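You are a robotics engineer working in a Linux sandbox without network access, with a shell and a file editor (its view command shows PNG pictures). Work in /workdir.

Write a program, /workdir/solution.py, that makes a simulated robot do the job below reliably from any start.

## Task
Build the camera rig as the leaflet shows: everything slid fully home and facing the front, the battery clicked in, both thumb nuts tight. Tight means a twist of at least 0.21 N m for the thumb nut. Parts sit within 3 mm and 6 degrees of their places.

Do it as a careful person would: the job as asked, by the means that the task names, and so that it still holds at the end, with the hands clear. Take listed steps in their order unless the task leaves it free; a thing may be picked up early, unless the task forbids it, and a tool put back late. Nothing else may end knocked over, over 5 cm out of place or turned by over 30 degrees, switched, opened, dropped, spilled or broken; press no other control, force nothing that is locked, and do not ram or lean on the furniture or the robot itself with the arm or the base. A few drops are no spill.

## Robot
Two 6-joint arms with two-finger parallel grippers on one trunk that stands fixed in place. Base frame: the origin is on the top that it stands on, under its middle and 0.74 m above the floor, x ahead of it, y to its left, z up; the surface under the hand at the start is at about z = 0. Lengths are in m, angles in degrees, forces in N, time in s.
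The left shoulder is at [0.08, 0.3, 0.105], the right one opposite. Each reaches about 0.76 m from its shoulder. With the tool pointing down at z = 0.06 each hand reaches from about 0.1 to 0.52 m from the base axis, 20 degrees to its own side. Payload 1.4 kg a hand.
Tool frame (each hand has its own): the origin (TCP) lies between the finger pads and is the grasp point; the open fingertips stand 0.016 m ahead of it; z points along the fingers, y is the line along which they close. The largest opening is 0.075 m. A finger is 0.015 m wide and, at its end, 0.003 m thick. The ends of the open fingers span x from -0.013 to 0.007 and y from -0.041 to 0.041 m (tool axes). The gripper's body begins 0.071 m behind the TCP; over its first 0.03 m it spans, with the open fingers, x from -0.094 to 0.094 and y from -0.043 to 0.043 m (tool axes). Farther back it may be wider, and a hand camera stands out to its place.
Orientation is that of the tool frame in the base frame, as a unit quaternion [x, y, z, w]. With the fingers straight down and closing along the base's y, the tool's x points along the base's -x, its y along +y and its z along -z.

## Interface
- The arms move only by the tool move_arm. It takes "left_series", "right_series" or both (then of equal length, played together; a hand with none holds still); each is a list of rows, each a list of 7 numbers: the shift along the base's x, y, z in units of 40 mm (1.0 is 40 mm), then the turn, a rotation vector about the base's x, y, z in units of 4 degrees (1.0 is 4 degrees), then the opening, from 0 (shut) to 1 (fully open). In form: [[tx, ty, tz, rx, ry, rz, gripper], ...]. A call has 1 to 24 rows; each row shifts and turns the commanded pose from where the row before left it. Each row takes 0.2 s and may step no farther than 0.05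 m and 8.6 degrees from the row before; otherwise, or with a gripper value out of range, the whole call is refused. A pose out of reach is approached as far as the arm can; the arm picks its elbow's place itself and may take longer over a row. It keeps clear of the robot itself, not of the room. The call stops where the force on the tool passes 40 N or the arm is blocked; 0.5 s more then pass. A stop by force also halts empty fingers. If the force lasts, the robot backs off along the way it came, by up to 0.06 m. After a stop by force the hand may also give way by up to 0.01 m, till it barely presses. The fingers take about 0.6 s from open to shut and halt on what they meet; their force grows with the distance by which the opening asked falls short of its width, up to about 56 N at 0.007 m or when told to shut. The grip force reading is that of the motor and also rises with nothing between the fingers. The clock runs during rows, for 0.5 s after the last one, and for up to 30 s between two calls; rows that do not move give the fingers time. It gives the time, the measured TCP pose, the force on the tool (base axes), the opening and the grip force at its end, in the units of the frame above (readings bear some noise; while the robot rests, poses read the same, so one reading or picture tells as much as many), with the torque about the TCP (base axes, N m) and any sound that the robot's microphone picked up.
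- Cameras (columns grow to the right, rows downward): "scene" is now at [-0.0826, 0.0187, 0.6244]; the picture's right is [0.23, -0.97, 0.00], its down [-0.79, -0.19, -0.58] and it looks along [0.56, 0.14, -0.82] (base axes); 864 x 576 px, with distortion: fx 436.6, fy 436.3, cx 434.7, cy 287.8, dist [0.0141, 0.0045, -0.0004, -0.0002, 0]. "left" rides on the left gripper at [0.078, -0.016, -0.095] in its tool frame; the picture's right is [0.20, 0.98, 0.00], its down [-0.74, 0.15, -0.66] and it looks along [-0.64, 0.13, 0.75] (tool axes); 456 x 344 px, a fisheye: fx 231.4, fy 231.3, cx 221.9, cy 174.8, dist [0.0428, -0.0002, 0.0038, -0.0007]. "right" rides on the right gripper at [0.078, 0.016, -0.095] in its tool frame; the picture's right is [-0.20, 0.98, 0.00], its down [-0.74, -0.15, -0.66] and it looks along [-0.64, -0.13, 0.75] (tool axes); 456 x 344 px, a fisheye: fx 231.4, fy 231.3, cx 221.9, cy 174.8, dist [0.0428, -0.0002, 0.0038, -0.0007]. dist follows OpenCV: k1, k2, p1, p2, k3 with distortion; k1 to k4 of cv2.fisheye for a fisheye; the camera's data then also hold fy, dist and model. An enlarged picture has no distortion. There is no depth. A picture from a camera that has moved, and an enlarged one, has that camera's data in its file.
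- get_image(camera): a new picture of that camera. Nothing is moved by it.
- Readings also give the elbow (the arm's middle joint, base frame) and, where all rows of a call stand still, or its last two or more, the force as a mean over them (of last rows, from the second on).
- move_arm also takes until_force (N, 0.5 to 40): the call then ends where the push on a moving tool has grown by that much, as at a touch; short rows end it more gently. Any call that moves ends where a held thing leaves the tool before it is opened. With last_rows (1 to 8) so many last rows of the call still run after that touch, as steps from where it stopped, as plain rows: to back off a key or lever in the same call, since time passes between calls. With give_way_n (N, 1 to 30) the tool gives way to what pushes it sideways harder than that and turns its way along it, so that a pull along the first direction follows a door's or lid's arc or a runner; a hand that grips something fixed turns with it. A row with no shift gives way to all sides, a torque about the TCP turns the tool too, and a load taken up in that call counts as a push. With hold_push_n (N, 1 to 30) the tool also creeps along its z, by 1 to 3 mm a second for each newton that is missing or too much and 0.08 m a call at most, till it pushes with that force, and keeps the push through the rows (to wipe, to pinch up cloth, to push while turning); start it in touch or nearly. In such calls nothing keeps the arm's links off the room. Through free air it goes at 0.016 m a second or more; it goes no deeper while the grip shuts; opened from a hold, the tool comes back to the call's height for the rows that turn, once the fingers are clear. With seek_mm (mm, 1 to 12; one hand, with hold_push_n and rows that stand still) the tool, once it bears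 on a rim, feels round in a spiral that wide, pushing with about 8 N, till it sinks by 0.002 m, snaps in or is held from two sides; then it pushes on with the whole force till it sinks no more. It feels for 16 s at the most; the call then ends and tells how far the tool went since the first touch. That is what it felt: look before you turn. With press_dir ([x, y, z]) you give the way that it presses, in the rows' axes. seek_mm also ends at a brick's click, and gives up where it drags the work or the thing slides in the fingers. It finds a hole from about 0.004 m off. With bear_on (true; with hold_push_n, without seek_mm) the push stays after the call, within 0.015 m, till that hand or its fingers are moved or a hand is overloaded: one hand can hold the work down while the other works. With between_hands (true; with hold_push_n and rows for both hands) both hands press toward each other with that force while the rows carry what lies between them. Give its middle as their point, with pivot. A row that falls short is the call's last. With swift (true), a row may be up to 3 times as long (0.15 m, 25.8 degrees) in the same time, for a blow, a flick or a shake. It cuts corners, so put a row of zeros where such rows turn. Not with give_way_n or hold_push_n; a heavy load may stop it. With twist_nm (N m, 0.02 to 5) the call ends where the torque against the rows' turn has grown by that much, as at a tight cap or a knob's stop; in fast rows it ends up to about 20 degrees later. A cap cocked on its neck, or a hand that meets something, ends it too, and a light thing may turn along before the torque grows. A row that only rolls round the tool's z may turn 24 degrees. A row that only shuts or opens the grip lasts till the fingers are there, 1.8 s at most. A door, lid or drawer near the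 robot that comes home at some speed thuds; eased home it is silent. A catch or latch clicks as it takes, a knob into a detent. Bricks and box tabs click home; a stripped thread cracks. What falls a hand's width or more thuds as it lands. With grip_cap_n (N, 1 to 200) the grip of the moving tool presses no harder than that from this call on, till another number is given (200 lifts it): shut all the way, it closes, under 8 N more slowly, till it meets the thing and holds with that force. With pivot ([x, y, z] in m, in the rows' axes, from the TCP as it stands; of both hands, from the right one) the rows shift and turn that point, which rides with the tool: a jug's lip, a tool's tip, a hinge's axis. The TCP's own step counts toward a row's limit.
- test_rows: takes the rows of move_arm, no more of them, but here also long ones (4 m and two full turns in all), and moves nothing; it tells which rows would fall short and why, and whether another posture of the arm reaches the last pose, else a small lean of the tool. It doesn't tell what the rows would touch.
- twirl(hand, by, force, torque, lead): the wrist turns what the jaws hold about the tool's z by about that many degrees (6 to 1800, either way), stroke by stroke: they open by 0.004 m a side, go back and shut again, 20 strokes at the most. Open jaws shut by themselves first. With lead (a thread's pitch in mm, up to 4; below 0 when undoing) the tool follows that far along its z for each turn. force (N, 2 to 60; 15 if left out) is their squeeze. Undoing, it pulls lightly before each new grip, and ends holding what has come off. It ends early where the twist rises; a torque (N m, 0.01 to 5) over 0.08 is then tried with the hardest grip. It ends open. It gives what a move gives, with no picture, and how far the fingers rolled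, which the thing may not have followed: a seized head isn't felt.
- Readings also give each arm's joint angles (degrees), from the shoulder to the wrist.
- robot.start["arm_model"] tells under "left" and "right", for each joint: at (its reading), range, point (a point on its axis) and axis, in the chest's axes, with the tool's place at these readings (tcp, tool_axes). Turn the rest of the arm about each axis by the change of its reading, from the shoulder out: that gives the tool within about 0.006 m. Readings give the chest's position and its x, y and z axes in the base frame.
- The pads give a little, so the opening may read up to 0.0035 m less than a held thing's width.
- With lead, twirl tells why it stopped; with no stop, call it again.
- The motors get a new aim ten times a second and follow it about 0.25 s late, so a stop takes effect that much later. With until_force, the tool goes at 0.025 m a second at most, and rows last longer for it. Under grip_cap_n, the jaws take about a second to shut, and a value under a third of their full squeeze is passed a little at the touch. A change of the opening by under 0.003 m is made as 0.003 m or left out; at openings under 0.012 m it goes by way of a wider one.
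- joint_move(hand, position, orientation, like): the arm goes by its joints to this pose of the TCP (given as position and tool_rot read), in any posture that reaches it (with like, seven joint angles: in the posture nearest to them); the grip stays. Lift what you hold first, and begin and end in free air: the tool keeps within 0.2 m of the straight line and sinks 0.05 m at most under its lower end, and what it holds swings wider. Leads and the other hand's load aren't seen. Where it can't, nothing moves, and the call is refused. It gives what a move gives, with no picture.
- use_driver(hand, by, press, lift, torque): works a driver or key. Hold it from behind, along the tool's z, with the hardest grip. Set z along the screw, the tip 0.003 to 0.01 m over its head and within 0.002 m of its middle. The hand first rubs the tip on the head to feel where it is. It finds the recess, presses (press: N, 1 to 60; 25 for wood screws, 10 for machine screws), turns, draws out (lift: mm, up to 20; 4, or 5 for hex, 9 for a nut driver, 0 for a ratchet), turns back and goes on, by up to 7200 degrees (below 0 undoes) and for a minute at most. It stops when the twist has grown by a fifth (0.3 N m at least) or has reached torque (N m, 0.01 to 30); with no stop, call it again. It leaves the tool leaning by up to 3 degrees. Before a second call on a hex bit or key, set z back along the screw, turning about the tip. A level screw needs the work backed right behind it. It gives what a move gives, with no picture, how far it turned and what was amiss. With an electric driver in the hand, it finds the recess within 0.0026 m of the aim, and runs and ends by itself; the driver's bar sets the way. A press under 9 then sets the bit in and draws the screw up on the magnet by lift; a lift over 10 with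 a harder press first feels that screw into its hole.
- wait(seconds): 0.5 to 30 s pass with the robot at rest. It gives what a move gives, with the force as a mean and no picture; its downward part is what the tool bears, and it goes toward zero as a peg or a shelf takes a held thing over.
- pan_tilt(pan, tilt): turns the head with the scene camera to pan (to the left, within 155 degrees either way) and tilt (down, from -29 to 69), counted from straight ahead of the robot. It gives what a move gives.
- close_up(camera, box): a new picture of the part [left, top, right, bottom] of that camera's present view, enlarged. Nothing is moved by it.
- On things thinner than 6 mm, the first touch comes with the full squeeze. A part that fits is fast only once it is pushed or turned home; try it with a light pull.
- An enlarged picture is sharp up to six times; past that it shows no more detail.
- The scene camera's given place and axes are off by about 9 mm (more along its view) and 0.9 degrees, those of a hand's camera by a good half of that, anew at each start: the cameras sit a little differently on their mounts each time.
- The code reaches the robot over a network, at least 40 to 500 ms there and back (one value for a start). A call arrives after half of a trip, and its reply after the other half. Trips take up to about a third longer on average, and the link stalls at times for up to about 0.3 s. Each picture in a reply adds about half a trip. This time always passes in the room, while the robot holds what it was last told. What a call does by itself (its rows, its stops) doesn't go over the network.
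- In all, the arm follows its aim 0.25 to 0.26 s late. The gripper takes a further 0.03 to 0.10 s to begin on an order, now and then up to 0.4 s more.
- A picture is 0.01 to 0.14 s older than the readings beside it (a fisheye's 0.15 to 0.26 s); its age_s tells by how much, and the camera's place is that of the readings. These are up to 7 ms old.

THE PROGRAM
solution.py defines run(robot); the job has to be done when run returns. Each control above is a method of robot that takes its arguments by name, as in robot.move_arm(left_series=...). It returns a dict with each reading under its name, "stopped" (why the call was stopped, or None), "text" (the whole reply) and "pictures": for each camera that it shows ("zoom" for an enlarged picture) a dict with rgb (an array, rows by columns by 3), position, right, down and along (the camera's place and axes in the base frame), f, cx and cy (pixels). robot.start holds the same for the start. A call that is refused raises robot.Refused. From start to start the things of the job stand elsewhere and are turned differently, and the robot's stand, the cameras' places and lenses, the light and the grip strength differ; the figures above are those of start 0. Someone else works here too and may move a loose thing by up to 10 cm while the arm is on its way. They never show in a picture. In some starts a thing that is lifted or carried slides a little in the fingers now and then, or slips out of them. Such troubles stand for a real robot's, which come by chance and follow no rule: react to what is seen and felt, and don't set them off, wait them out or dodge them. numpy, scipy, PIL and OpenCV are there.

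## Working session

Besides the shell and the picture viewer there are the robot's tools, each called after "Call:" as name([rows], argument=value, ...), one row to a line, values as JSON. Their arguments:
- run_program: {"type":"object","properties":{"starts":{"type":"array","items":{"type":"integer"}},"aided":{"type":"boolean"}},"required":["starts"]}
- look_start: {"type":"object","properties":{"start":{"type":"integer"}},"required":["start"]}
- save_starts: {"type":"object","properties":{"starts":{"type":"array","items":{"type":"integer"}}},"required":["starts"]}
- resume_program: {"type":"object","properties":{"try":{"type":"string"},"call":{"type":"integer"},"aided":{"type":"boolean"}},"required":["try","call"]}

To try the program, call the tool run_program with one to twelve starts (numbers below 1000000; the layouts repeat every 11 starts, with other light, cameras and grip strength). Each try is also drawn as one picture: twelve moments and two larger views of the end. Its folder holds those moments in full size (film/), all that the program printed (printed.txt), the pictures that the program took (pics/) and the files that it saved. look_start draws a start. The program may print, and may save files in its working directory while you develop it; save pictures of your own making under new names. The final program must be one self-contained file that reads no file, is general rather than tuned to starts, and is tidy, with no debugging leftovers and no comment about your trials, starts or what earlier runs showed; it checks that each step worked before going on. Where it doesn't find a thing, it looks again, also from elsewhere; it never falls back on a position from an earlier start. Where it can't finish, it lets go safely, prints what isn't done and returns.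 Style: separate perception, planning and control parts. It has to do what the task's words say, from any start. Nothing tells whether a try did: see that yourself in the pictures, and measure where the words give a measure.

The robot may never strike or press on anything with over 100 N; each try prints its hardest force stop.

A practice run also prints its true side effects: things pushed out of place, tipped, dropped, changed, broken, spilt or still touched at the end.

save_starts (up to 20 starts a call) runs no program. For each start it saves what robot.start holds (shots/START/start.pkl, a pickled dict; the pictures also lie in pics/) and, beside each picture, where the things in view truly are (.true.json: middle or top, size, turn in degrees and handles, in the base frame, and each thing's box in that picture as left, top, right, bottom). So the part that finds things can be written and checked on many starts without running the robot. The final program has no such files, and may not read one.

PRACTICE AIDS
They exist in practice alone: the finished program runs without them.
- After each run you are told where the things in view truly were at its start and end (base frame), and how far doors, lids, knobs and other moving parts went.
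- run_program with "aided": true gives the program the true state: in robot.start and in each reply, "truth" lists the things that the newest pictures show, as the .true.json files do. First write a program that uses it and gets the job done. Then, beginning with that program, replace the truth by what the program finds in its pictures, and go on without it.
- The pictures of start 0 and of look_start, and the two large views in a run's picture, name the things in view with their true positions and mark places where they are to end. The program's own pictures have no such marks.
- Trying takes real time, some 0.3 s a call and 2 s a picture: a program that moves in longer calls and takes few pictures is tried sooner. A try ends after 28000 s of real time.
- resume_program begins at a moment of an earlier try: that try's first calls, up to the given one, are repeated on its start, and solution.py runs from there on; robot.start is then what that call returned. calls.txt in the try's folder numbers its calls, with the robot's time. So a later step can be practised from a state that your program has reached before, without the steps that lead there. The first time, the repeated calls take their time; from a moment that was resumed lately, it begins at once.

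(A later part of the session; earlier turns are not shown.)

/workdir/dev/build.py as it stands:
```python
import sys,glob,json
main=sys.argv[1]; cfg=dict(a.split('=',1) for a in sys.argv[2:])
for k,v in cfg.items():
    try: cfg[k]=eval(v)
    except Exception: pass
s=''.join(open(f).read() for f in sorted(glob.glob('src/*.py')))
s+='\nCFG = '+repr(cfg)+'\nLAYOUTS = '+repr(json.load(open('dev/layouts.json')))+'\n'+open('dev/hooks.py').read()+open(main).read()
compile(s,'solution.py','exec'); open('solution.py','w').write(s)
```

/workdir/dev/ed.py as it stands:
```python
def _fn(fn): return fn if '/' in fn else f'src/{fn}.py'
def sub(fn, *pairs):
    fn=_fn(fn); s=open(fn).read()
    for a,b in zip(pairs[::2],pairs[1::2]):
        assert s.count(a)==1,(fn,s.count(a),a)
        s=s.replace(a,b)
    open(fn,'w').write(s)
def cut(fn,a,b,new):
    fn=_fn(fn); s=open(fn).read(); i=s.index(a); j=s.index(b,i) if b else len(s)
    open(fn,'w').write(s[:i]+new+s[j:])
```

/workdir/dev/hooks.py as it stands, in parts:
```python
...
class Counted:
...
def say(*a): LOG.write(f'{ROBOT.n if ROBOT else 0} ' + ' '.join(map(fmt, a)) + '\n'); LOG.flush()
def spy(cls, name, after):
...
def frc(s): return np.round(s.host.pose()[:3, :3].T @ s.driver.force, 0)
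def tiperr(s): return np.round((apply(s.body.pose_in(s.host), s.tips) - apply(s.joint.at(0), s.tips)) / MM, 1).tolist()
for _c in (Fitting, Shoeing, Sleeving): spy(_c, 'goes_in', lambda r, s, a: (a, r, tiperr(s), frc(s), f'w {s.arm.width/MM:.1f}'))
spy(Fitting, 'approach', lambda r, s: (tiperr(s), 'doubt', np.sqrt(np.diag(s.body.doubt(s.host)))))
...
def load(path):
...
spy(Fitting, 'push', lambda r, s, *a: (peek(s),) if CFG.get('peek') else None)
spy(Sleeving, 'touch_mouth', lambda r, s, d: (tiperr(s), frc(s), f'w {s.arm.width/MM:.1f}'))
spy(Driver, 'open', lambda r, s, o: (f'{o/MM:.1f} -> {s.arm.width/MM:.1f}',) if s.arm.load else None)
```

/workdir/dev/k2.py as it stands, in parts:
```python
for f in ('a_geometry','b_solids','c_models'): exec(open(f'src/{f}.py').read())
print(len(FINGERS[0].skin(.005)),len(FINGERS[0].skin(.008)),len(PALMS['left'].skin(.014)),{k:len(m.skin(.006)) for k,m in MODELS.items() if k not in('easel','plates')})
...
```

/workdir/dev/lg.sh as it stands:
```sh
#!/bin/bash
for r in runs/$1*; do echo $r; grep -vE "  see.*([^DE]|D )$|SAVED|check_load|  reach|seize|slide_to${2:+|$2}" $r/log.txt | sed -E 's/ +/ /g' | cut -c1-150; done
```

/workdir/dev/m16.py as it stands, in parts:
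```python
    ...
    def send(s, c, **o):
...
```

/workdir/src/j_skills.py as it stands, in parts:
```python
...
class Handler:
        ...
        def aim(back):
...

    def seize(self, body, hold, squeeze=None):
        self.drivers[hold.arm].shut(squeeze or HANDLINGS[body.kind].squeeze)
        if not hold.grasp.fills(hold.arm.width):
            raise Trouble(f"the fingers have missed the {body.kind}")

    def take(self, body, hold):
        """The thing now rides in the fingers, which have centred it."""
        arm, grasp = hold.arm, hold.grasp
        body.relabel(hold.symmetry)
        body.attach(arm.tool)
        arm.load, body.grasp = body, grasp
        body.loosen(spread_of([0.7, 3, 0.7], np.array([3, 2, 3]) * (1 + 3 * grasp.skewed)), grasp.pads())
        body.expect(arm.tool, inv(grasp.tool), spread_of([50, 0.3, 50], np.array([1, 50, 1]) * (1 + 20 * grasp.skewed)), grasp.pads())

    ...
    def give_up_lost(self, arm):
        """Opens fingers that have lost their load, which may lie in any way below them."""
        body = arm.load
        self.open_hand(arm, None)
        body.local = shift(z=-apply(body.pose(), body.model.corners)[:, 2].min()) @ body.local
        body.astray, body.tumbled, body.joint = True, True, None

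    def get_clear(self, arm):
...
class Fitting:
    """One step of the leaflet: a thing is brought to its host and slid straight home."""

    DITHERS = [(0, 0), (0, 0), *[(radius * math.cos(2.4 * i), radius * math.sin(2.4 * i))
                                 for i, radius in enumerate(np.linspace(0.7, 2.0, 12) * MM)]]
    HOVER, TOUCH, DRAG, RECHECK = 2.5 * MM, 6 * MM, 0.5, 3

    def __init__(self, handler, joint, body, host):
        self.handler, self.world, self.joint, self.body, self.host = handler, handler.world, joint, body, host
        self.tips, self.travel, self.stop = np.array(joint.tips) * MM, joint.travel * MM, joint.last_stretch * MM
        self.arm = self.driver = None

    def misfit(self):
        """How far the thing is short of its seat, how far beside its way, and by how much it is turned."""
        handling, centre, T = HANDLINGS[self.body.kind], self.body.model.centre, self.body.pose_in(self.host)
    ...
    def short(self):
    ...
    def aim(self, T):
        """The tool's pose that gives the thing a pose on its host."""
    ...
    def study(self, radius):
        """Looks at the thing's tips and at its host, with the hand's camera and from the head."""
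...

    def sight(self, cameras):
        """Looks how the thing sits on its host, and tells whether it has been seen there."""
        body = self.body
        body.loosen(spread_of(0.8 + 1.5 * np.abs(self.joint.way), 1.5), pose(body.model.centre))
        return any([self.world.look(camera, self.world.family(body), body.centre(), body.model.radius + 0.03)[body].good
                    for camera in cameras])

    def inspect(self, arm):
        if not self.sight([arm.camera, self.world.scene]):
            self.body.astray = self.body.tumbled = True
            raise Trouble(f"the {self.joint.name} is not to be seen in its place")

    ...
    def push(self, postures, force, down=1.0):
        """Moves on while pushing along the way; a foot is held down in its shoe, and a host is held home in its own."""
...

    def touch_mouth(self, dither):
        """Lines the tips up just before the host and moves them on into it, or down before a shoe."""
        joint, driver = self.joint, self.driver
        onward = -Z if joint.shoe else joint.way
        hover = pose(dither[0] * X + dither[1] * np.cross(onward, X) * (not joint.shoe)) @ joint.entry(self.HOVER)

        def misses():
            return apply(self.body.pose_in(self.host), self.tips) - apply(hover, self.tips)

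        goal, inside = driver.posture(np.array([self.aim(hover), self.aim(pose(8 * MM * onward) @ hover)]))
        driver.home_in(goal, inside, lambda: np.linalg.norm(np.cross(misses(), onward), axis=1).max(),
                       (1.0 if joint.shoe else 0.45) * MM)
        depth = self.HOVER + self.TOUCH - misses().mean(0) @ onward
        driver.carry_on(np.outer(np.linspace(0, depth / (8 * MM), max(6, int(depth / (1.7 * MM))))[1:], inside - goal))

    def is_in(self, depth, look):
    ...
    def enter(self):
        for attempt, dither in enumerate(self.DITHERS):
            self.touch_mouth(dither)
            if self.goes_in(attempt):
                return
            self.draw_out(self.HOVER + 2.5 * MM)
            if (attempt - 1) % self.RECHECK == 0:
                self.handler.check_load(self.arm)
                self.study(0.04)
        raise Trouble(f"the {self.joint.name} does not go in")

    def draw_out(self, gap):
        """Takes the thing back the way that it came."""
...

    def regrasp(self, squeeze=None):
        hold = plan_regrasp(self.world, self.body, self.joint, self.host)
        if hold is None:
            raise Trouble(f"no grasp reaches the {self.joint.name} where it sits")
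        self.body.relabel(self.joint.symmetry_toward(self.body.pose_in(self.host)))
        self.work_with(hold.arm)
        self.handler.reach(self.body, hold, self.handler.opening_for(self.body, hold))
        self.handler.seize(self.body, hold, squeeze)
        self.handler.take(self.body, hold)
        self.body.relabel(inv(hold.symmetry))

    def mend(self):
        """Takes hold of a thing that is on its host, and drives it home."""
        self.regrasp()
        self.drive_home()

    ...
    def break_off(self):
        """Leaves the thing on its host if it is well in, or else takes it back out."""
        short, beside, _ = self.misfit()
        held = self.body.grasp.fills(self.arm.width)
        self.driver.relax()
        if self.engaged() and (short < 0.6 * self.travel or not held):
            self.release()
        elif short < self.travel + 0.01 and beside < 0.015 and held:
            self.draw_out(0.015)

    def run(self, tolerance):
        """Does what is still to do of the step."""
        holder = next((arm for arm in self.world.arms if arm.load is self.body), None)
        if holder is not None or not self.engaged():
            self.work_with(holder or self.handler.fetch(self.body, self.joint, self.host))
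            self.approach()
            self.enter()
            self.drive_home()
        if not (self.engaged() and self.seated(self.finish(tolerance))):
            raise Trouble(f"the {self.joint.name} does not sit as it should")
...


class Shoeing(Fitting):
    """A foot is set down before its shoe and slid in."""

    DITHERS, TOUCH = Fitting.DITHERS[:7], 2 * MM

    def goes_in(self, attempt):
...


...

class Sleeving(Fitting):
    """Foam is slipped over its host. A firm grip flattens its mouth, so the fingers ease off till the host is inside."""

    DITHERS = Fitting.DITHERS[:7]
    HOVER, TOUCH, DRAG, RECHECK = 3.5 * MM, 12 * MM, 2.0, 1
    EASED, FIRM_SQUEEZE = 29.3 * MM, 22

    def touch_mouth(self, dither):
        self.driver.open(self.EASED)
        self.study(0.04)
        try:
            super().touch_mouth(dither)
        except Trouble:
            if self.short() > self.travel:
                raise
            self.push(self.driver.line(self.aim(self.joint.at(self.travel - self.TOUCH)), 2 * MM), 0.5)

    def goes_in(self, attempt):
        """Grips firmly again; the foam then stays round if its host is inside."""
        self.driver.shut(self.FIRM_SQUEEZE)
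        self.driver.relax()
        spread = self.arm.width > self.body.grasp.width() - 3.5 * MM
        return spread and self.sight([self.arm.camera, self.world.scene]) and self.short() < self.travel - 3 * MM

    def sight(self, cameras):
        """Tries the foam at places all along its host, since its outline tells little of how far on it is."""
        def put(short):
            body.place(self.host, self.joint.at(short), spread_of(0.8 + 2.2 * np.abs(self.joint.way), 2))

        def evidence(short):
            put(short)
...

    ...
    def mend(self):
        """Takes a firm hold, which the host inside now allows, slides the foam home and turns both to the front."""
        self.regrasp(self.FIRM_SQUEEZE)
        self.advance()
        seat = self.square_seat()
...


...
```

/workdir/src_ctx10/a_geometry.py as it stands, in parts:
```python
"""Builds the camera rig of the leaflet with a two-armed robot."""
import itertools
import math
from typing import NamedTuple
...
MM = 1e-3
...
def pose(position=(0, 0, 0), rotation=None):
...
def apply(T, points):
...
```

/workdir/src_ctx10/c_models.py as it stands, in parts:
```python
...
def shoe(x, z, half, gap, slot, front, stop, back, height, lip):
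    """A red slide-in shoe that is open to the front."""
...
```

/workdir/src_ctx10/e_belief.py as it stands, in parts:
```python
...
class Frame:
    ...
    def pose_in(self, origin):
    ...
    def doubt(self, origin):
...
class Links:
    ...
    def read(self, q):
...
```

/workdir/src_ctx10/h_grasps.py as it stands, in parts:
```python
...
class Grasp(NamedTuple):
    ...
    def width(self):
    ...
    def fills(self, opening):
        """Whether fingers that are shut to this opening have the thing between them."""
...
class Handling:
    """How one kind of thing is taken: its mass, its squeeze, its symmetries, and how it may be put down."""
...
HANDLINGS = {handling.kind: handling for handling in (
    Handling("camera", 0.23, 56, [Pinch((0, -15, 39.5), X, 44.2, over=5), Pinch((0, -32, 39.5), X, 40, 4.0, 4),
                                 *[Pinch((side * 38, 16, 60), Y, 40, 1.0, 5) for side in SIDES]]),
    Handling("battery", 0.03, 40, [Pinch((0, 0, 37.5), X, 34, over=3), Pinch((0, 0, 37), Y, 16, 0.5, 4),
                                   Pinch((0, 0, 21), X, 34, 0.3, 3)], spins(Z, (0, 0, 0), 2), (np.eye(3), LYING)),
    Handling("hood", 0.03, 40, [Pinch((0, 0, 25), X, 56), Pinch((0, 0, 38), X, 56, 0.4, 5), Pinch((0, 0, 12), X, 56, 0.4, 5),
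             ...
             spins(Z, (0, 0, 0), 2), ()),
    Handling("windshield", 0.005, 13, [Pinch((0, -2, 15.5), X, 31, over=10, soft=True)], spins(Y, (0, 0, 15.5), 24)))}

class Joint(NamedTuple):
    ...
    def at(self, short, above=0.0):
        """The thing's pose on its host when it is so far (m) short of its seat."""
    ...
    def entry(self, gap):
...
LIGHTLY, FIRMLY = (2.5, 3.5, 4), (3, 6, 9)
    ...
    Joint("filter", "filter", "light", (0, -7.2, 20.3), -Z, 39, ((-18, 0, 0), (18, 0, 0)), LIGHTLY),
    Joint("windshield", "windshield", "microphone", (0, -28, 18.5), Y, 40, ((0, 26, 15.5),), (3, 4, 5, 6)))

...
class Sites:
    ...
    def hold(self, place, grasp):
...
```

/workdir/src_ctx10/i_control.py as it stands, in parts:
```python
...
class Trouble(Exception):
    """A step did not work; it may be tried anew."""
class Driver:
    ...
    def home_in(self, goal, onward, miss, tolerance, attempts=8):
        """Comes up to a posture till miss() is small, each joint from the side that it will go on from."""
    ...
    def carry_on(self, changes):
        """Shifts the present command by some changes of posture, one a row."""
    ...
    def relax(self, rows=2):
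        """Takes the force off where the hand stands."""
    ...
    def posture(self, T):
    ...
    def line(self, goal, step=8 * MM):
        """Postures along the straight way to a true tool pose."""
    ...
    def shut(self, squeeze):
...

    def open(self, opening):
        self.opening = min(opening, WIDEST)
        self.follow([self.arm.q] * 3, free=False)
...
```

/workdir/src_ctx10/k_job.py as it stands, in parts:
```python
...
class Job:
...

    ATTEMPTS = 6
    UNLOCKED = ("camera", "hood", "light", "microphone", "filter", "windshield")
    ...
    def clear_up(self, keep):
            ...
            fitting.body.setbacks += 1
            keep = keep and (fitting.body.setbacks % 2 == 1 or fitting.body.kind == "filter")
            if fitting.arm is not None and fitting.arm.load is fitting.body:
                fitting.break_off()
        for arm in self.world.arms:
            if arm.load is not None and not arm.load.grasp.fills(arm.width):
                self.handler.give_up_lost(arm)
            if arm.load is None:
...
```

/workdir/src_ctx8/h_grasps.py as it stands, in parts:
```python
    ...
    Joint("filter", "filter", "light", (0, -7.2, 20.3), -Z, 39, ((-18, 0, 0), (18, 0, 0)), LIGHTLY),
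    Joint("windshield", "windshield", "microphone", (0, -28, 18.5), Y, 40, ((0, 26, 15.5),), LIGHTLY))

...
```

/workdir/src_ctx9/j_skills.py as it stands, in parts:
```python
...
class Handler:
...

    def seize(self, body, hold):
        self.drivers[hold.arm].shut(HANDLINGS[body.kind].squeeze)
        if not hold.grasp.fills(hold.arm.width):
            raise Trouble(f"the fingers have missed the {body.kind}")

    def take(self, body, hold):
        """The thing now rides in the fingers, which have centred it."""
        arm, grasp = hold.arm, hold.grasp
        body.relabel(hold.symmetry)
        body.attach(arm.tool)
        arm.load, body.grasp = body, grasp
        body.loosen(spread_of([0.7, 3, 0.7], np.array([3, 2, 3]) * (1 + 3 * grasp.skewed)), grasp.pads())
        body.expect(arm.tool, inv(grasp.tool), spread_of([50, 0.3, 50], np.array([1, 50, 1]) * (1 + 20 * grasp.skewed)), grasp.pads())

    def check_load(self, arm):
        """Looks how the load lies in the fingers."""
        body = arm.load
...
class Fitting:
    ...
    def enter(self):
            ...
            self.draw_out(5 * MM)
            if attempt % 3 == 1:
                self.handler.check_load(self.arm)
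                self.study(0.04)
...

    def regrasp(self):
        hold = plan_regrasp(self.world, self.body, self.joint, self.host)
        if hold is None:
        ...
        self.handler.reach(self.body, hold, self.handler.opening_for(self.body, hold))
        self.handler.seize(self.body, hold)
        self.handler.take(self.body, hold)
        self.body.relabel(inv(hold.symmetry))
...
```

```bash
cd /workdir && cat > /tmp/e.py <<'EOF'
exec(open('dev/ed.py').read())
sub('j_skills', "        arm.load, body.grasp = body, grasp\n", "        arm.load, body.grasp, body.pressed_to = body, grasp, arm.width\n")
EOF
python3 /tmp/e.py; python3 dev/build.py dev/m16.py state=046_start104/state_filter.pkl 'trials=[[29.3,"shake"],[29.9,"shake"],[26.3,29.3,"shake"],[-13,26.2,29.3],[-13,29.3],[-5,"turn"]]'
```

```text
(no output)
```

Call:
resume_program(try="046_start104", call=832)

```text
start 104: the program ran to its end; ended at 1800 s after 135 calls; force stops 0; side effects: none; picture: runs/066_start104/film.png
truly, at the start (base frame, m): rig stand middle [0.427, 0.301, 0.082], turned -89.0 degrees; compact camera middle [0.453, 0.545, 0.035], turned -3.0 degrees; lens hood middle [0.278, 0.607, 0.025], turned -20.0 degrees; wooden grip middle [0.416, 0.763, 0.048], turned 52.0 degrees; wooden grip middle [0.181, 0.18, 0.048], turned 27.0 degrees; top bar middle [0.202, 0.373, 0.009], turned -82.0 degrees; camera light middle [0.465, 0.039, 0.03], turned 14.0 degrees; colour filter middle [0.382, 0.075, 0.034], turned -85.0 degrees; shotgun microphone middle [0.317, 0.048, 0.024], turned 13.0 degrees; foam windshield middle [0.483, -0.107, 0.015], turned 158.0 degrees; camera battery middle [0.356, 0.533, 0.008], turned 6.0 degrees; thumb nut middle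 [0.411, 0.463, 0.008], turned -126.0 degrees; thumb nut middle [0.292, 0.268, 0.008], turned 46.0 degrees; filter holder middle [0.382, 0.075, 0.011], turned -85.0 degrees
truly, at the end (base frame, m): rig stand middle [0.427, 0.301, 0.082], turned -89.0 degrees; compact camera middle [0.415, 0.301, 0.075], turned -89.0 degrees; lens hood middle [0.379, 0.301, 0.079], turned -89.0 degrees; wooden grip middle [0.434, 0.197, 0.087], turned -73.0 degrees; wooden grip middle [0.431, 0.407, 0.087], turned 17.0 degrees; top bar middle [0.421, 0.302, 0.144], turned -89.0 degrees; camera light middle [0.43, 0.348, 0.177], turned -89.0 degrees; colour filter middle [0.423, 0.348, 0.195], turned -89.0 degrees; shotgun microphone middle [0.426, 0.257, 0.171], turned -89.0 degrees; foam windshield middle [0.484, -0.12, 0.015], turned 156.0 degrees; camera battery middle [0.433, 0.274, 0.104], turned 91.0 degrees; thumb nut middle [0.431, 0.407, 0.154], turned -24.0 degrees; thumb nut middle [0.434, 0.197, 0.154], turned -89.0 degrees; filter holder middle [0.38, 0.077, 0.011], turned -85.0 degrees
```

```bash
cd /workdir && dev/lg.sh 066 'plan_leg|overlook' | cut -c1-200
```

```text
runs/066_start104
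832 TRIAL [29.3, 'shake']
845 table w 29.5 g 2.2 True [0.0 -0.1 -0.2 -0.1 -0.3 0.1]
847 up w 29.5 g 2.2 True [0.1 -0.2 -0.2 -0.1 -0.3 0.1]
852 step shake w 29.5 g 1.4 True [0.0 -0.2 -0.2 -0.1 -0.3 0.2]
856 TRIAL [29.9, 'shake']
867 table w 30.2 g 1.5 True [1.2 -0.1 0.3 -0.0 -0.5 0.0]
869 up w 30.2 g 1.6 True [1.2 -0.1 0.2 -0.0 -0.5 0.1]
874 step shake w 30.2 g 1.6 True [1.2 -0.2 0.1 -0.0 -0.5 0.2]
878 TRIAL [26.3, 29.3, 'shake']
889 table w 26.6 g 3.3 True [2.1 -0.1 -1.2 0.2 -0.5 0.1]
891 up w 26.6 g 3.6 True [2.2 -0.1 -1.3 0.5 -0.5 0.1]
893 see r windshield 1.10 330mm [-0.0 0.9 -12.2 -0.8 0.1 0.1] WIDE
893 step 29.3 w 29.3 g 1.3 True [-0.1 -0.1 -13.3 0.4 0.2 0.1]
898 step shake w 29.3 g 1.2 True [-0.1 -0.1 -13.4 0.3 0.2 0.1]
902 TRIAL [-13, 26.2, 29.3]
913 table w 23.2 g 8.4 True [0.6 -0.1 -1.3 -0.3 -0.4 0.1]
915 up w 23.2 g 7.9 True [0.6 -0.1 -1.4 -0.5 -0.3 0.1]
917 see r windshield 1.07 324mm [0.1 0.0 -10.7 -0.2 0.2 0.0] WIDE
917 step 26.2 w 26.4 g 3.3 True [-0.4 -0.2 -11.9 -0.6 -0.2 0.2]
919 step 29.3 w 29.6 g 1.7 True [-0.3 -0.2 -12.0 -0.6 -0.1 0.2]
923 TRIAL [-13, 29.3]
934 table w 23.2 g 9.6 True [1.5 -0.1 -0.3 -0.4 -0.1 0.3]
936 up w 23.2 g 9.4 True [1.7 -0.1 -0.4 -0.8 -0.0 0.4]
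938 see r windshield 1.07 328mm [0.2 0.3 -11.0 -0.3 0.0 -0.1] WIDE
938 step 29.3 w 29.3 g 1.2 True [0.2 -0.1 -11.3 -0.9 0.3 0.3]
942 TRIAL [-5, 'turn']
951 table w 28.1 g 3.2 True [2.2 -0.0 3.0 -0.1 -0.1 0.1]
953 see r windshield 0.95 316mm [0.2 -0.4 -4.0 -0.1 -0.6 0.1] WIDE
953 up w 23.4 g 8.2 True [2.3 -0.0 -1.0 0.3 0.0 0.1]
956 see r windshield 0.99 319mm [-0.1 2.7 1.3 9.2 0.3 -0.1] WIDE
956 turn 10 w 23.4 g 7.8 True [2.1 -0.0 0.1 0.1 -9.2 0.1]
958 see r windshield 1.00 312mm [-0.0 2.0 0.8 7.1 0.2 -0.1] WIDE
958 turn 20 w 23.4 g 7.6 True [1.9 -0.0 0.8 -0.0 -16.2 0.1]
960 turn 0 w 23.4 g 7.9 True [2.1 -0.1 0.7 -0.2 -16.1 0.2]
963 step turn w 23.4 g 7.2 True [2.2 -0.0 0.6 -0.3 -15.9 0.2]
```

```bash
cd /workdir && head -12 src/a_geometry.py && grep -n "LIGHTLY" src/h_grasps.py | head -3 && cat > /tmp/e.py <<'EOF'
exec(open('dev/ed.py').read())
sub('a_geometry', 'import itertools\n', 'import contextlib\nimport itertools\n')
sub('h_grasps', '((0, 26, 15.5),), (3, 4, 5, 6)))', '((0, 26, 15.5),), LIGHTLY))',
    'Handling("windshield", 0.005, 13,', 'Handling("windshield", 0.005, 20,')
sub('i_control', '''    def open(self, opening):
''', '''    def cradle(self, width):
        """Closes the fingers to a width and no farther, round a thing that a squeeze would flatten."""
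        wide, asked = self.opening, width - 0.25 * MM
        for attempt in range(3):
            if attempt:
                self.open(wide)
            self.opening = asked
            self.send([self.command] * 3)
            if abs(self.arm.width - width) < 0.4 * MM:
                break
            asked -= np.clip(0.8 * (self.arm.width - width), -MM, MM)

    def open(self, opening):
''')
sub('j_skills', '''    def seize(self, body, hold, squeeze=None):
        self.drivers[hold.arm].shut(squeeze or HANDLINGS[body.kind].squeeze)
        if not hold.grasp.fills(hold.arm.width):
            raise Trouble(f"the fingers have missed the {body.kind}")
''', '''    def seize(self, body, hold):
        """Shuts the fingers on a thing; loose foam is only cradled, so that it stays round."""
        if hold.grasp.pinch.soft and body.joint is None:
            self.drivers[hold.arm].cradle(hold.grasp.width() - 1.2 * MM)
        else:
            self.drivers[hold.arm].shut(HANDLINGS[body.kind].squeeze)
        if not hold.grasp.fills(hold.arm.width):
            raise Trouble(f"the fingers have missed the {body.kind}")

    def is_held(self, arm):
        """Whether the load is still in the fingers; those that only cradle it are shut to feel that."""
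        if self.drivers[arm].opening > 0:
            with contextlib.suppress(Trouble):
                self.drivers[arm].shut(HANDLINGS[arm.load.kind].squeeze)
        return arm.load.grasp.fills(arm.width)
''', '''        body.astray, body.tumbled, body.joint = True, True, None
''', '''        body.astray, body.tumbled, body.joint = True, True, None
''', '''            body.astray = self.body.tumbled = True
''' if False else '''            self.body.astray = self.body.tumbled = True
''', '''            self.body.astray, self.body.tumbled, self.body.joint = True, True, None
''', '''    def touch_mouth(self, dither):
        """Lines the tips up just before the host and moves them on into it, or down before a shoe."""
        joint, driver = self.joint, self.driver
        onward = -Z if joint.shoe else joint.way
        hover = pose(dither[0] * X + dither[1] * np.cross(onward, X) * (not joint.shoe)) @ joint.entry(self.HOVER)

        def misses():
            return apply(self.body.pose_in(self.host), self.tips) - apply(hover, self.tips)

        goal, inside = driver.posture(np.array([self.aim(hover), self.aim(pose(8 * MM * onward) @ hover)]))
        driver.home_in(goal, inside, lambda: np.linalg.norm(np.cross(misses(), onward), axis=1).max(),
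                       (1.0 if joint.shoe else 0.45) * MM)
        depth = self.HOVER + self.TOUCH - misses().mean(0) @ onward
        driver.carry_on(np.outer(np.linspace(0, depth / (8 * MM), max(6, int(depth / (1.7 * MM))))[1:], inside - goal))
''', '''    def hover_for(self, dither):
        return pose(dither[0] * X + dither[1] * np.cross(self.onward, X) * (not self.joint.shoe)) @ self.joint.entry(self.HOVER)

    def misses(self, hover):
        return apply(self.body.pose_in(self.host), self.tips) - apply(hover, self.tips)

    def off_line(self, hover):
        return np.linalg.norm(np.cross(self.misses(hover), self.onward), axis=1).max()

    def line_up(self, hover):
        """Brings the tips just before the host, and tells how the posture changes with each metre onward."""
        goal, inside = self.driver.posture(np.array([self.aim(hover), self.aim(pose(8 * MM * self.onward) @ hover)]))
        self.driver.home_in(goal, inside, lambda: self.off_line(hover), self.AIM)
        return (inside - goal) / (8 * MM)

    def move_in(self, hover, rate):
        """Moves the tips on into the host, or down before a shoe."""
        depth = self.HOVER + self.TOUCH - self.misses(hover).mean(0) @ self.onward
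        self.driver.carry_on(np.outer(np.linspace(0, depth, max(6, int(depth / (1.7 * MM))))[1:], rate))

    def touch_mouth(self, dither):
        hover = self.hover_for(dither)
        self.move_in(hover, self.line_up(hover))
''', '''    HOVER, TOUCH, DRAG, RECHECK = 2.5 * MM, 6 * MM, 0.5, 3
''', '''    HOVER, AIM, TOUCH, DRAG = 2.5 * MM, 0.45 * MM, 6 * MM, 0.5
''', '''        self.arm = self.driver = None
''', '''        self.onward = -Z if joint.shoe else joint.way
        self.arm = self.driver = None
''', '''            if (attempt - 1) % self.RECHECK == 0:
''', '''            if attempt % 3 == 1:
''', '''    DITHERS, TOUCH = Fitting.DITHERS[:7], 2 * MM
''', '''    DITHERS, AIM, TOUCH = Fitting.DITHERS[:7], MM, 2 * MM
''', '''    def regrasp(self, squeeze=None):
''', '''    def regrasp(self):
''', '''        self.handler.seize(self.body, hold, squeeze)
''', '''        self.handler.seize(self.body, hold)
''', '''        self.regrasp(self.FIRM_SQUEEZE)
''', '''        self.regrasp()
''', '''        held = self.body.grasp.fills(self.arm.width)
        self.driver.relax()
''', '''        held = self.handler.is_held(self.arm)
        if held:
            self.driver.relax()
''', '''    def run(self, tolerance):
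''', '''    def may_keep_hold(self):
        """Whether the next attempt goes on with the same grasp. The filter would not stand if it were put down."""
        return self.body.setbacks % 2 == 1 or self.body.kind == "filter"

    def run(self, tolerance):
''')
s = open('src/j_skills.py').read()
a, b = s.index('class Sleeving'), s.index('    def sight(self, cameras):\n        """Tries the foam')
s = s[:a] + '''class Sleeving(Fitting):
    """Foam is slipped over its host. A firm grip flattens its mouth, so it is only cradled till the host is inside."""

    HOVER, TOUCH, DRAG = 3.5 * MM, 12 * MM, 2.0

    def may_keep_hold(self):
        return False

    def enter(self):
        hover = self.hover_for(self.DITHERS[self.body.setbacks % 7])
        for _ in range(4):
            rate = self.line_up(hover)
            self.study(0.04)
            if self.off_line(hover) < 0.7 * MM:
                break
        try:
            self.move_in(hover, rate)
        except Trouble:
            if self.short() > self.travel + 2 * MM:
                raise
            self.push(self.driver.line(self.aim(self.joint.at(self.travel - self.TOUCH)), 2 * MM), 0.5)
        self.driver.shut(HANDLINGS[self.body.kind].squeeze)
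        self.driver.relax()
        stays_round = self.arm.width > self.body.grasp.width() - 3.5 * MM
        if not (stays_round and self.sight([self.arm.camera, self.world.scene]) and self.short() < self.travel - 3 * MM):
            self.draw_out(0.015)
            raise Trouble(f"the {self.joint.name} does not go on")

''' + s[b:]
open('src/j_skills.py', 'w').write(s)
sub('k_job', '''            keep = keep and (fitting.body.setbacks % 2 == 1 or fitting.body.kind == "filter")
''', '''            keep = keep and fitting.may_keep_hold()
''', '''            if arm.load is not None and not arm.load.grasp.fills(arm.width):
''', '''            if arm.load is not None and not self.handler.is_held(arm):
''', 'ATTEMPTS = 6', 'ATTEMPTS = 8')
s = open('dev/hooks.py').read()
s = s[:s.index("spy(Sleeving, 'touch_mouth'")].replace('(Fitting, Shoeing, Sleeving): spy', '(Fitting, Shoeing): spy')
s += '''spy(Sleeving, 'move_in', lambda r, s, *a: (tiperr(s), frc(s), f'w {s.arm.width/MM:.1f}'))
spy(Sleeving, 'study', lambda r, s, *a: (tiperr(s), np.sqrt(np.diag(s.body.doubt(s.host)))[:3] ))
spy(Driver, 'cradle', lambda r, s, o: (f'{o/MM:.1f} -> {s.arm.width/MM:.1f}',))
'''
open('dev/hooks.py', 'w').write(s)
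EOF
python3 /tmp/e.py; grep -n "body.joint\b\|\.joint = \|\.joint is" src/*.py | cut -c1-170; python3 dev/build.py dev/m10.py state=046_start104/state_filter.pkl setbacks=2
```

```text
"""Builds the camera rig of the leaflet with a two-armed robot."""
import itertools
import math
from typing import NamedTuple

import cv2
import numpy as np
from scipy import ndimage, optimize
from scipy.spatial import ConvexHull
from scipy.spatial.transform import Rotation

# =====================================================================================
163:LIGHTLY, FIRMLY = (2.5, 3.5, 4), (3, 6, 9)
171:    Joint("left nut", "nut", "stand", (-105, 5, 147), -Z, 17, FOOT, LIGHTLY, last_stretch=7),
172:    Joint("right nut", "nut", "stand", (105, 5, 147), -Z, 17, FOOT, LIGHTLY, last_stretch=7),
src/e_belief.py:225:            way = 0.0 if self.joint is None else np.abs(self.joint.way)
src/f_xfinder.py:138:        body.astray, body.joint = False, None
src/f_xfinder.py:173:        if body.joint is not None:
src/f_xfinder.py:174:            places += [(body.parent, body.joint.at(short * MM)) for short in {0, body.joint.last_stretch}]
src/f_xfinder.py:188:            body.attach(None if body.joint is None else body.parent)
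src/j_skills.py:44:        if hold.grasp.pinch.soft and body.joint is None:
src/j_skills.py:122:        body.astray, body.tumbled, body.joint = True, True, None
src/j_skills.py:227:            self.body.astray, self.body.tumbled, self.body.joint = True, True, None
src/j_skills.py:259:        if self.joint.way[2] and self.host.joint is not None and self.host.joint.shoe:
src/j_skills.py:349:        self.body.joint = self.joint
src/k_job.py:35:                 if body.kind == joint.kind and (body.joint is None or body.joint.name == joint.name)]
src/k_job.py:36:        return min(parts, key=lambda body: (body.joint is None, body.grasp is None, body.astray,
```

```bash
cd /workdir && cat > /tmp/e.py <<'EOF'
exec(open('dev/ed.py').read())
sub('j_skills', "            self.body.astray, self.body.tumbled, self.body.joint = True, True, None\n", "            self.body.astray = self.body.tumbled = True\n")
EOF
python3 /tmp/e.py; sed -n 128,215p src/f_xfinder.py | cut -c1-170; python3 dev/build.py dev/m10.py state=046_start104/state_filter.pkl setbacks=2
```

```text
            add(chosen[0]._replace(pose=middle @ turn(Z, math.pi) @ inv(middle) @ chosen[0].pose))
        chosen = [guess for guess in chosen if self.plausible(body, guess.pose, camera, camera.pose()[:3, 3])]
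        sightings = [self.try_pose(view, camera, model, None, guess.pose, not body.tumbled) for guess in chosen]
        return [Trial(body, guess, sighting, sighting.evidence) for guess, sighting in zip(chosen, sightings) if sighting.shown]

    def accept(self, trial, rivals):
        world, body = self.world, trial.body
        filled = self.shape_of(body) != body.kind
        suppose(body, body.model, None, trial.guess.pose, 40, 20, not body.tumbled)
        trial.sighting.believe(body)
        body.astray, body.joint = False, None
        body.certainty = min([trial.evidence - rival.evidence for rival in rivals] + [2 * self.SURE])
        body.found_from = None if body.kind in ("stand", "easel") else trial.sighting.camera.pose()[:3, 3]
        if filled:
            filter_ = world.the("filter")
            filter_.place(body, IN_HOLDER, spread_of([0.7, 0.4, 0.4], [0.7, 0.3, 0.5]))
            filter_.attach(None)
            filter_.astray, filter_.certainty = False, body.certainty

    def examine(self, camera, bodies, centre, bias=None):
        """Decides by an enlarged picture which of some things stands at a point, and how.

        A bias is a pose and the evidence that there is for it already.
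        """
        view = self.world.picture(camera, centre, max(body.model.radius for body in bodies) + 0.025)
        trials = [trial for body in bodies for trial in self.trials(body, view, camera, centre)]
        if bias is not None:
            trials = [trial._replace(evidence=trial.evidence + bias[1] * alike(trial.body.kind, trial.guess.pose, bias[0], 45 * DEG))
                      for trial in trials]
        best = max(trials, key=lambda trial: trial.evidence, default=None)
        if best is None or best.guess.score < self.CONVINCING or best.sighting.score < self.FITTING:
            return False
        self.accept(best, [trial for trial in trials if trial.body is not best.body
                           or not alike(best.body.kind, trial.guess.pose, best.guess.pose, 45 * DEG)])
        return True

    def reconsider(self, camera, body):
        """Weighs once more which way a thing faces."""
        body.astray, found_from = True, body.found_from
        self.examine(camera, [body], body.centre(), (body.pose(), body.certainty))
        body.astray, body.found_from = False, found_from

    def recall(self, camera, body):
        """Looks for a missed thing where it was, farther home on its host, and for the filter in its holder."""
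        places = [(body.parent, body.local)]
        if body.joint is not None:
            places += [(body.parent, body.joint.at(short * MM)) for short in {0, body.joint.last_stretch}]
        if body.kind == "filter" and not self.world.the("holder").astray:
            places.append((self.world.the("holder"), IN_HOLDER))
        best = None
        for parent, local in places:
            centre = apply(local if parent is None else parent.pose() @ local, body.model.centre)
            if camera is self.world.scene or camera.sees(centre, 30):
                view = self.world.picture(camera, centre, body.model.radius + 0.025)
                sighting = self.try_pose(view, camera, body.model, parent, local, not body.tumbled)
                if sighting.shown and sighting.score > 0.85 and (best is None or sighting.evidence > best[0].evidence):
                    best = sighting, parent, local
        if best is not None:
            suppose(body, body.model, *best[1:], 5, 5, not body.tumbled)
            best[0].believe(body)
            body.attach(None if body.joint is None else body.parent)
            body.astray = False

    def search(self, camera, shots, bodies):
        """Searches full pictures, each given with its camera's pose, for some missed things."""
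        for body in bodies:
            if body.was_seen():
                self.recall(camera, body)
        leads = [(guess, body.kind, T[:3, 3]) for body in {body.kind: body for body in bodies if body.astray}.values()
                 for view, T in shots for guess in self.guesses(body, view, T, self.within_reach)[:100]
                 if guess.score > self.PROMISING]
        leads.sort(key=lambda lead: (lead[1] != "stand", lead[1] != "easel", -lead[0].score))
        centres = np.array([apply(guess.pose, MODELS[kind].centre) for guess, kind, _ in leads]).reshape(-1, 3)
        open_, failures = np.ones(len(leads), bool), dict.fromkeys(INVENTORY, 0)
        for i, (guess, kind, eye) in enumerate(leads):
            wanted = {body.kind: body for body in bodies if body.astray}
            if not (open_[i] and kind in wanted and failures[kind] < 5):
                continue
            close = np.linalg.norm((centres - centres[i])[:, :2], axis=1) < 0.015 + 0.2 * MODELS[kind].radius
            kinds = {leads[j][1] for j in np.flatnonzero(close & open_) if leads[j][0].score > 0.6 * guess.score}
            open_ &= ~(close & np.array([lead[1] == kind and np.array_equal(lead[2], eye) for lead in leads]))
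            if self.plausible(wanted[kind], guess.pose, camera, eye):
                open_ &= ~(close & np.array([lead[1] in kinds for lead in leads]))
                failures[kind] += not self.examine(camera, [wanted[other] for other in sorted(kinds & set(wanted))], centres[i])
        for view, T in shots:
            local = apply(inv(T), self.FIELD)
            shown = view.shows(view.project(local), 15) & (local[:, 2] > 0.05)
            shown &= np.linalg.norm(local, axis=1) < 2.3 * T[2, 3]
```

Call:
resume_program(try="046_start104", call=832)

```text
start 104: the program ran to its end; ended at 1730 s after 71 calls; force stops 0; side effects: none; picture: runs/067_start104/film.png
truly, at the start (base frame, m): rig stand middle [0.427, 0.301, 0.082], turned -89.0 degrees; compact camera middle [0.453, 0.545, 0.035], turned -3.0 degrees; lens hood middle [0.278, 0.607, 0.025], turned -20.0 degrees; wooden grip middle [0.416, 0.763, 0.048], turned 52.0 degrees; wooden grip middle [0.181, 0.18, 0.048], turned 27.0 degrees; top bar middle [0.202, 0.373, 0.009], turned -82.0 degrees; camera light middle [0.465, 0.039, 0.03], turned 14.0 degrees; colour filter middle [0.382, 0.075, 0.034], turned -85.0 degrees; shotgun microphone middle [0.317, 0.048, 0.024], turned 13.0 degrees; foam windshield middle [0.483, -0.107, 0.015], turned 158.0 degrees; camera battery middle [0.356, 0.533, 0.008], turned 6.0 degrees; thumb nut middle [0.411, 0.463, 0.008], turned -126.0 degrees; thumb nut middle [0.292, 0.268, 0.008], turned 46.0 degrees; filter holder middle [0.382, 0.075, 0.011], turned -85.0 degrees
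truly, at the end (base frame, m): rig stand middle [0.427, 0.301, 0.082], turned -89.0 degrees; compact camera middle [0.415, 0.301, 0.075], turned -89.0 degrees; lens hood middle [0.379, 0.301, 0.079], turned -89.0 degrees; wooden grip middle [0.434, 0.197, 0.087], turned -73.0 degrees; wooden grip middle [0.431, 0.407, 0.087], turned 17.0 degrees; top bar middle [0.421, 0.302, 0.144], turned -89.0 degrees; camera light middle [0.43, 0.348, 0.177], turned -89.0 degrees; colour filter middle [0.423, 0.348, 0.195], turned -89.0 degrees; shotgun microphone middle [0.426, 0.257, 0.171], turned -92.0 degrees; foam windshield middle [0.397, 0.258, 0.18], turned -92.0 degrees; camera battery middle [0.433, 0.274, 0.104], turned 91.0 degrees; thumb nut middle [0.431, 0.407, 0.154], turned -24.0 degrees; thumb nut middle [0.434, 0.197, 0.154], turned -89.0 degrees
The rig is built.
```

```bash
cd /workdir && dev/lg.sh 067 | cut -c1-200;  python3 dev/build.py dev/m10.py state=046_start105/state_filter.pkl setbacks=3
```

```text
runs/067_start104
832 ===== windshield cpu 1 12:51:25
832 plan_leg windshield r(0, -2, 15.5)5deg cost 5.7 seat
837 overlook True
849 cradle 29.8 -> 30.6
857 study [[2.3, -58.5, 3.6]] [0. 0. 0.]
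859 see r microphone 1.17 84mm [-0.4 1.7 -0.2 0.3 -0.1 -0.4] WIDE
860 study [[-0.4, -50.3, 1.9]] [0. 0. 0.]
860 approach [[-0.4, -50.3, 1.9]] doubt [0.9 0.6 0.6 0.5 1.8 0.5]
867 home_in 0.28
869 study [[0.5, -44.5, -0.2]] [0. 0. 0.]
870 move_in [[-0.6, -28.3, 0.3]] [ 3. -4. -1.] w 30.6
874 see r windshield 0.87 242mm [-0.3 1.8 0.1 2.0 -0.0 -7.4] WIDE
874 sight windshield True short 28.7 beside 0.4 turn 7.6 askew 1.2
880 see r microphone 1.15 158mm [0.8 -1.1 -0.0 0.4 0.3 -2.0] WIDE
880 sight windshield True short -0.9 beside 0.5 turn 0.9 askew 0.6
884 see s windshield 0.81 100mm [-1.4 -2.5 0.2 -0.8 -0.4 -1.6] WIDE
884 sight windshield True short 0.2 beside 0.7 turn 3.0 askew 1.2
888 sight camera True short 1.1 beside 1.8 turn 0.8
889 sight hood False short -1.5 beside 0.8 turn 0.4
891 go_to_lookout 34 left [0.29 0.35 0.22]
893 sight hood True short -0.2 beside 1.7 turn 0.3
894 sight light True short 0.7 beside 0.5 turn 0.9
895 sight microphone True short 2.0 beside 0.3 turn 2.9
896 sight filter True short -0.7 beside 0.9 turn 3.1
897 sight windshield True short 2.1 beside 1.0 turn 3.1 askew 1.2
899 go_to_lookout 37 left [0.33 0.22 0.19]
901 sight windshield True short 0.9 beside 1.3 turn 0.8 askew 1.7
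903 FINISHED ['camera', 'battery', 'hood', 'left grip', 'right grip', 'top bar', 'left nut', 'right nut', 'light', 'microphone', 'filter', 'windshield
```

Call:
resume_program(try="046_start105", call=835)

```text
start 105: the program ran to its end; ended at 2123 s after 134 calls; force stops 0; side effects: none; picture: runs/068_start105/film.png
truly, at the start (base frame, m): rig stand middle [0.407, 0.159, 0.082], turned -135.0 degrees; compact camera middle [0.553, 0.317, 0.035], turned -166.0 degrees; lens hood middle [0.528, 0.456, 0.025], turned 108.0 degrees; wooden grip middle [0.693, 0.392, 0.048], turned 50.0 degrees; wooden grip middle [0.16, -0.058, 0.048], turned 81.0 degrees; top bar middle [0.268, 0.426, 0.009], turned -127.0 degrees; camera light middle [0.09, -0.102, 0.03], turned -56.0 degrees; colour filter middle [0.243, 0.019, 0.034], turned -123.0 degrees; shotgun microphone middle [0.264, -0.097, 0.024], turned -170.0 degrees; foam windshield middle [0.105, 0.153, 0.015], turned -17.0 degrees; camera battery middle [0.422, 0.411, 0.008], turned 123.0 degrees; thumb nut middle [0.343, 0.273, 0.008], turned -114.0 degrees; thumb nut middle [0.245, 0.145, 0.008], turned -112.0 degrees; filter holder middle [0.243, 0.019, 0.011], turned -123.0 degrees; rig leaflet middle [0.575, -0.01, 0.273], turned -135.0 degrees
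truly, at the end (base frame, m): rig stand middle [0.406, 0.16, 0.082], turned -135.0 degrees; compact camera middle [0.398, 0.169, 0.075], turned -135.0 degrees; lens hood middle [0.372, 0.194, 0.079], turned -135.0 degrees; wooden grip middle [0.484, 0.231, 0.087], turned -23.0 degrees; wooden grip middle [0.335, 0.083, 0.087], turned 93.0 degrees; top bar middle [0.401, 0.165, 0.144], turned -135.0 degrees; camera light middle [0.44, 0.19, 0.177], turned -134.0 degrees; colour filter middle [0.435, 0.195, 0.195], turned -134.0 degrees; shotgun microphone middle [0.372, 0.129, 0.171], turned -135.0 degrees; foam windshield middle [0.352, 0.149, 0.18], turned -135.0 degrees; camera battery middle [0.39, 0.137, 0.104], turned 45.0 degrees; thumb nut middle [0.484, 0.231, 0.154], turned -94.0 degrees; thumb nut middle [0.335, 0.082, 0.154], turned 128.0 degrees
Setback: the windshield does not lie in the fingers as it should.
Setback: the left arm has met something.
Setback: the left arm has met something.
The rig is built.
```

```bash
cd /workdir && dev/lg.sh 068 | cut -c1-200
```

```text
runs/068_start105
835 ===== windshield cpu 0 12:53:56
835 plan_leg windshield l(0, -2, 15.5)10deg cost 5.6 put [ 0.15 -0.07]
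838 overlook True
848 cradle 29.8 -> 31.2
850 see l windshield 1.11 327mm [-0.7 2.5 -30.3 0.2 -0.0 0.2] WIDE
853 see l windshield 0.17 328mm [-0.1 0.3 -0.1 -0.3 -0.0 -0.0] BAD
854 see s windshield 0.22 328mm [0.5 0.2 -0.2 -0.2 -0.0 -0.1] BAD
854 TROUBLE the windshield does not lie in the fingers as it should
854 ===== windshield cpu 4 12:54:21
855 TROUBLE the windshield has slipped
858 go_to_lookout 40 left [0.11 0.12 0.19]
860 recall windshield False
861 trials l windshield [ g0.72 f1.13 e16] [ g0.71 f0.71 e2] [ g0.45 f0.31 e-12]
861 accept windshield cert 14 [0.1 0.15 0.02]
861 search left missing [] cpu 6
866 go_to_lookout 26 right [0.2 0.09 0.22]
868 bear_out windshield ok
868 plan_leg windshield l(0, -2, 15.5)33deg cost 5.6 seat
875 overlook True
876 text: left hand out of reach, approached as far as the arm can: row 9 (row 9: the arm would meet the robot's body; short by 0.004 m and 1.0 degree
878 text: left hand out of reach, approached as far as the arm can: row 2 (row 2: the arm would meet the robot's body; short by 0.006 m and 0.0 degree
878 TROUBLE the left arm has met something
878 ===== windshield cpu 11 12:55:11
879 text: left hand out of reach, approached as far as the arm can: row 1 (row 1: the arm would meet the robot's body; short by 0.003 m and 0.0 degree
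879 plan_leg windshield l(0, -2, 15.5)33deg cost 5.5 seat
881 overlook True
882 text: left hand out of reach, approached as far as the arm can: row 8 (row 8: the arm would meet the robot's body; short by 0.005 m and 1.0 degree
884 text: left hand out of reach, approached as far as the arm can: row 2 (row 2: the arm would meet the robot's body; short by 0.007 m and 1.0 degree
884 TROUBLE the left arm has met something
884 ===== windshield cpu 12 12:55:19
885 plan_leg windshield l(0, -2, 15.5)10deg cost 5.8 put [ 0.15 -0.07]
888 overlook True
900 cradle 29.8 -> 28.5
906 see s windshield 1.01 334mm [-2.1 2.1 -7.2 -0.6 -0.1 0.1] WIDE
913 plan_leg windshield r(0, -2, 15.5)10deg cost 3.0 seat
920 overlook True
926 cradle 29.8 -> 30.0
935 see s windshield 1.05 112mm [-5.1 -0.6 0.1 -0.0 0.0 -1.1] WIDE
935 study [[-3.4, -62.7, 1.1]] [0. 0. 0.]
937 see r windshield 1.03 297mm [5.5 0.7 -0.1 -0.2 -0.0 1.6] WIDE
938 see s windshield 1.02 105mm [-4.9 -1.0 0.2 0.1 0.0 -1.1] WIDE
938 study [[0.1, -49.6, -5.4]] [0. 0. 0.]
938 approach [[0.1, -49.6, -5.4]] doubt [0.7 0.5 0.4 0.5 1.2 1.0]
942 home_in 0.45
943 see r windshield 1.00 271mm [5.2 1.0 -0.0 -0.4 -0.0 1.2] WIDE
944 see s stand 0.71 115mm [-0.3 -0.9 0.0 -0.0 0.0 -0.3] WIDE
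944 see s windshield 0.94 106mm [-5.1 -1.0 0.1 0.1 0.0 -1.0] WIDE
944 study [[0.0, -42.9, -0.5]] [0. 0. 0.]
945 move_in [[0.6, -29.4, -0.8]] [-1. -2. -1.] w 30.0
949 sight windshield True short 28.8 beside 1.5 turn 1.0 askew 2.2
955 see s windshield 1.03 98mm [-0.8 -0.4 0.1 -0.3 0.2 -7.8] WIDE
955 sight windshield True short -0.9 beside 0.6 turn 5.4 askew 0.6
959 sight windshield True short 0.2 beside 0.8 turn 0.1 askew 0.7
964 sight camera True short 0.5 beside 0.8 turn 0.1
965 sight hood True short 0.0 beside 0.9 turn 0.2
966 sight light True short 0.2 beside 0.7 turn 1.1
967 sight microphone True short 0.8 beside 0.2 turn 0.8
968 sight filter True short -0.8 beside 1.0 turn 1.9
969 sight windshield True short 0.2 beside 0.8 turn 0.7 askew 1.6
969 FINISHED ['camera', 'battery', 'hood', 'left grip', 'right grip', 'top bar', 'left nut', 'right nut', 'light', 'microphone', 'filter', 'windshield
```

```bash
cd /workdir && cat > dev/m17.py <<'EOF'
def run(robot):
    global ROBOT
    ROBOT = Counted(robot)
    for hand in ('left', 'right'):
        def go(ws, **o):
            r = ROBOT.move_arm(**{hand + '_series': [[0] * 6 + [w / 75] for w in ws]}, **o); return round(r[hand + '_gripper_width'] * 1e3, 1)
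        for cap in (200, 30):
            for name, seq in (('jump', [29.6] * 3), ('two', [33] * 3 + [29.6] * 3), ('ramp', [45, 41, 37, 33, 29.6, 29.6])):
                out = []
                for k in range(4):
                    go([55 - 2 * k] * 2, grip_cap_n=cap); a = go(seq); b = go([29.6] * 3); out.append((a, b))
                say(hand, cap, name, out)
EOF
python3 dev/build.py dev/m17.py
```

```text
(no output)
```

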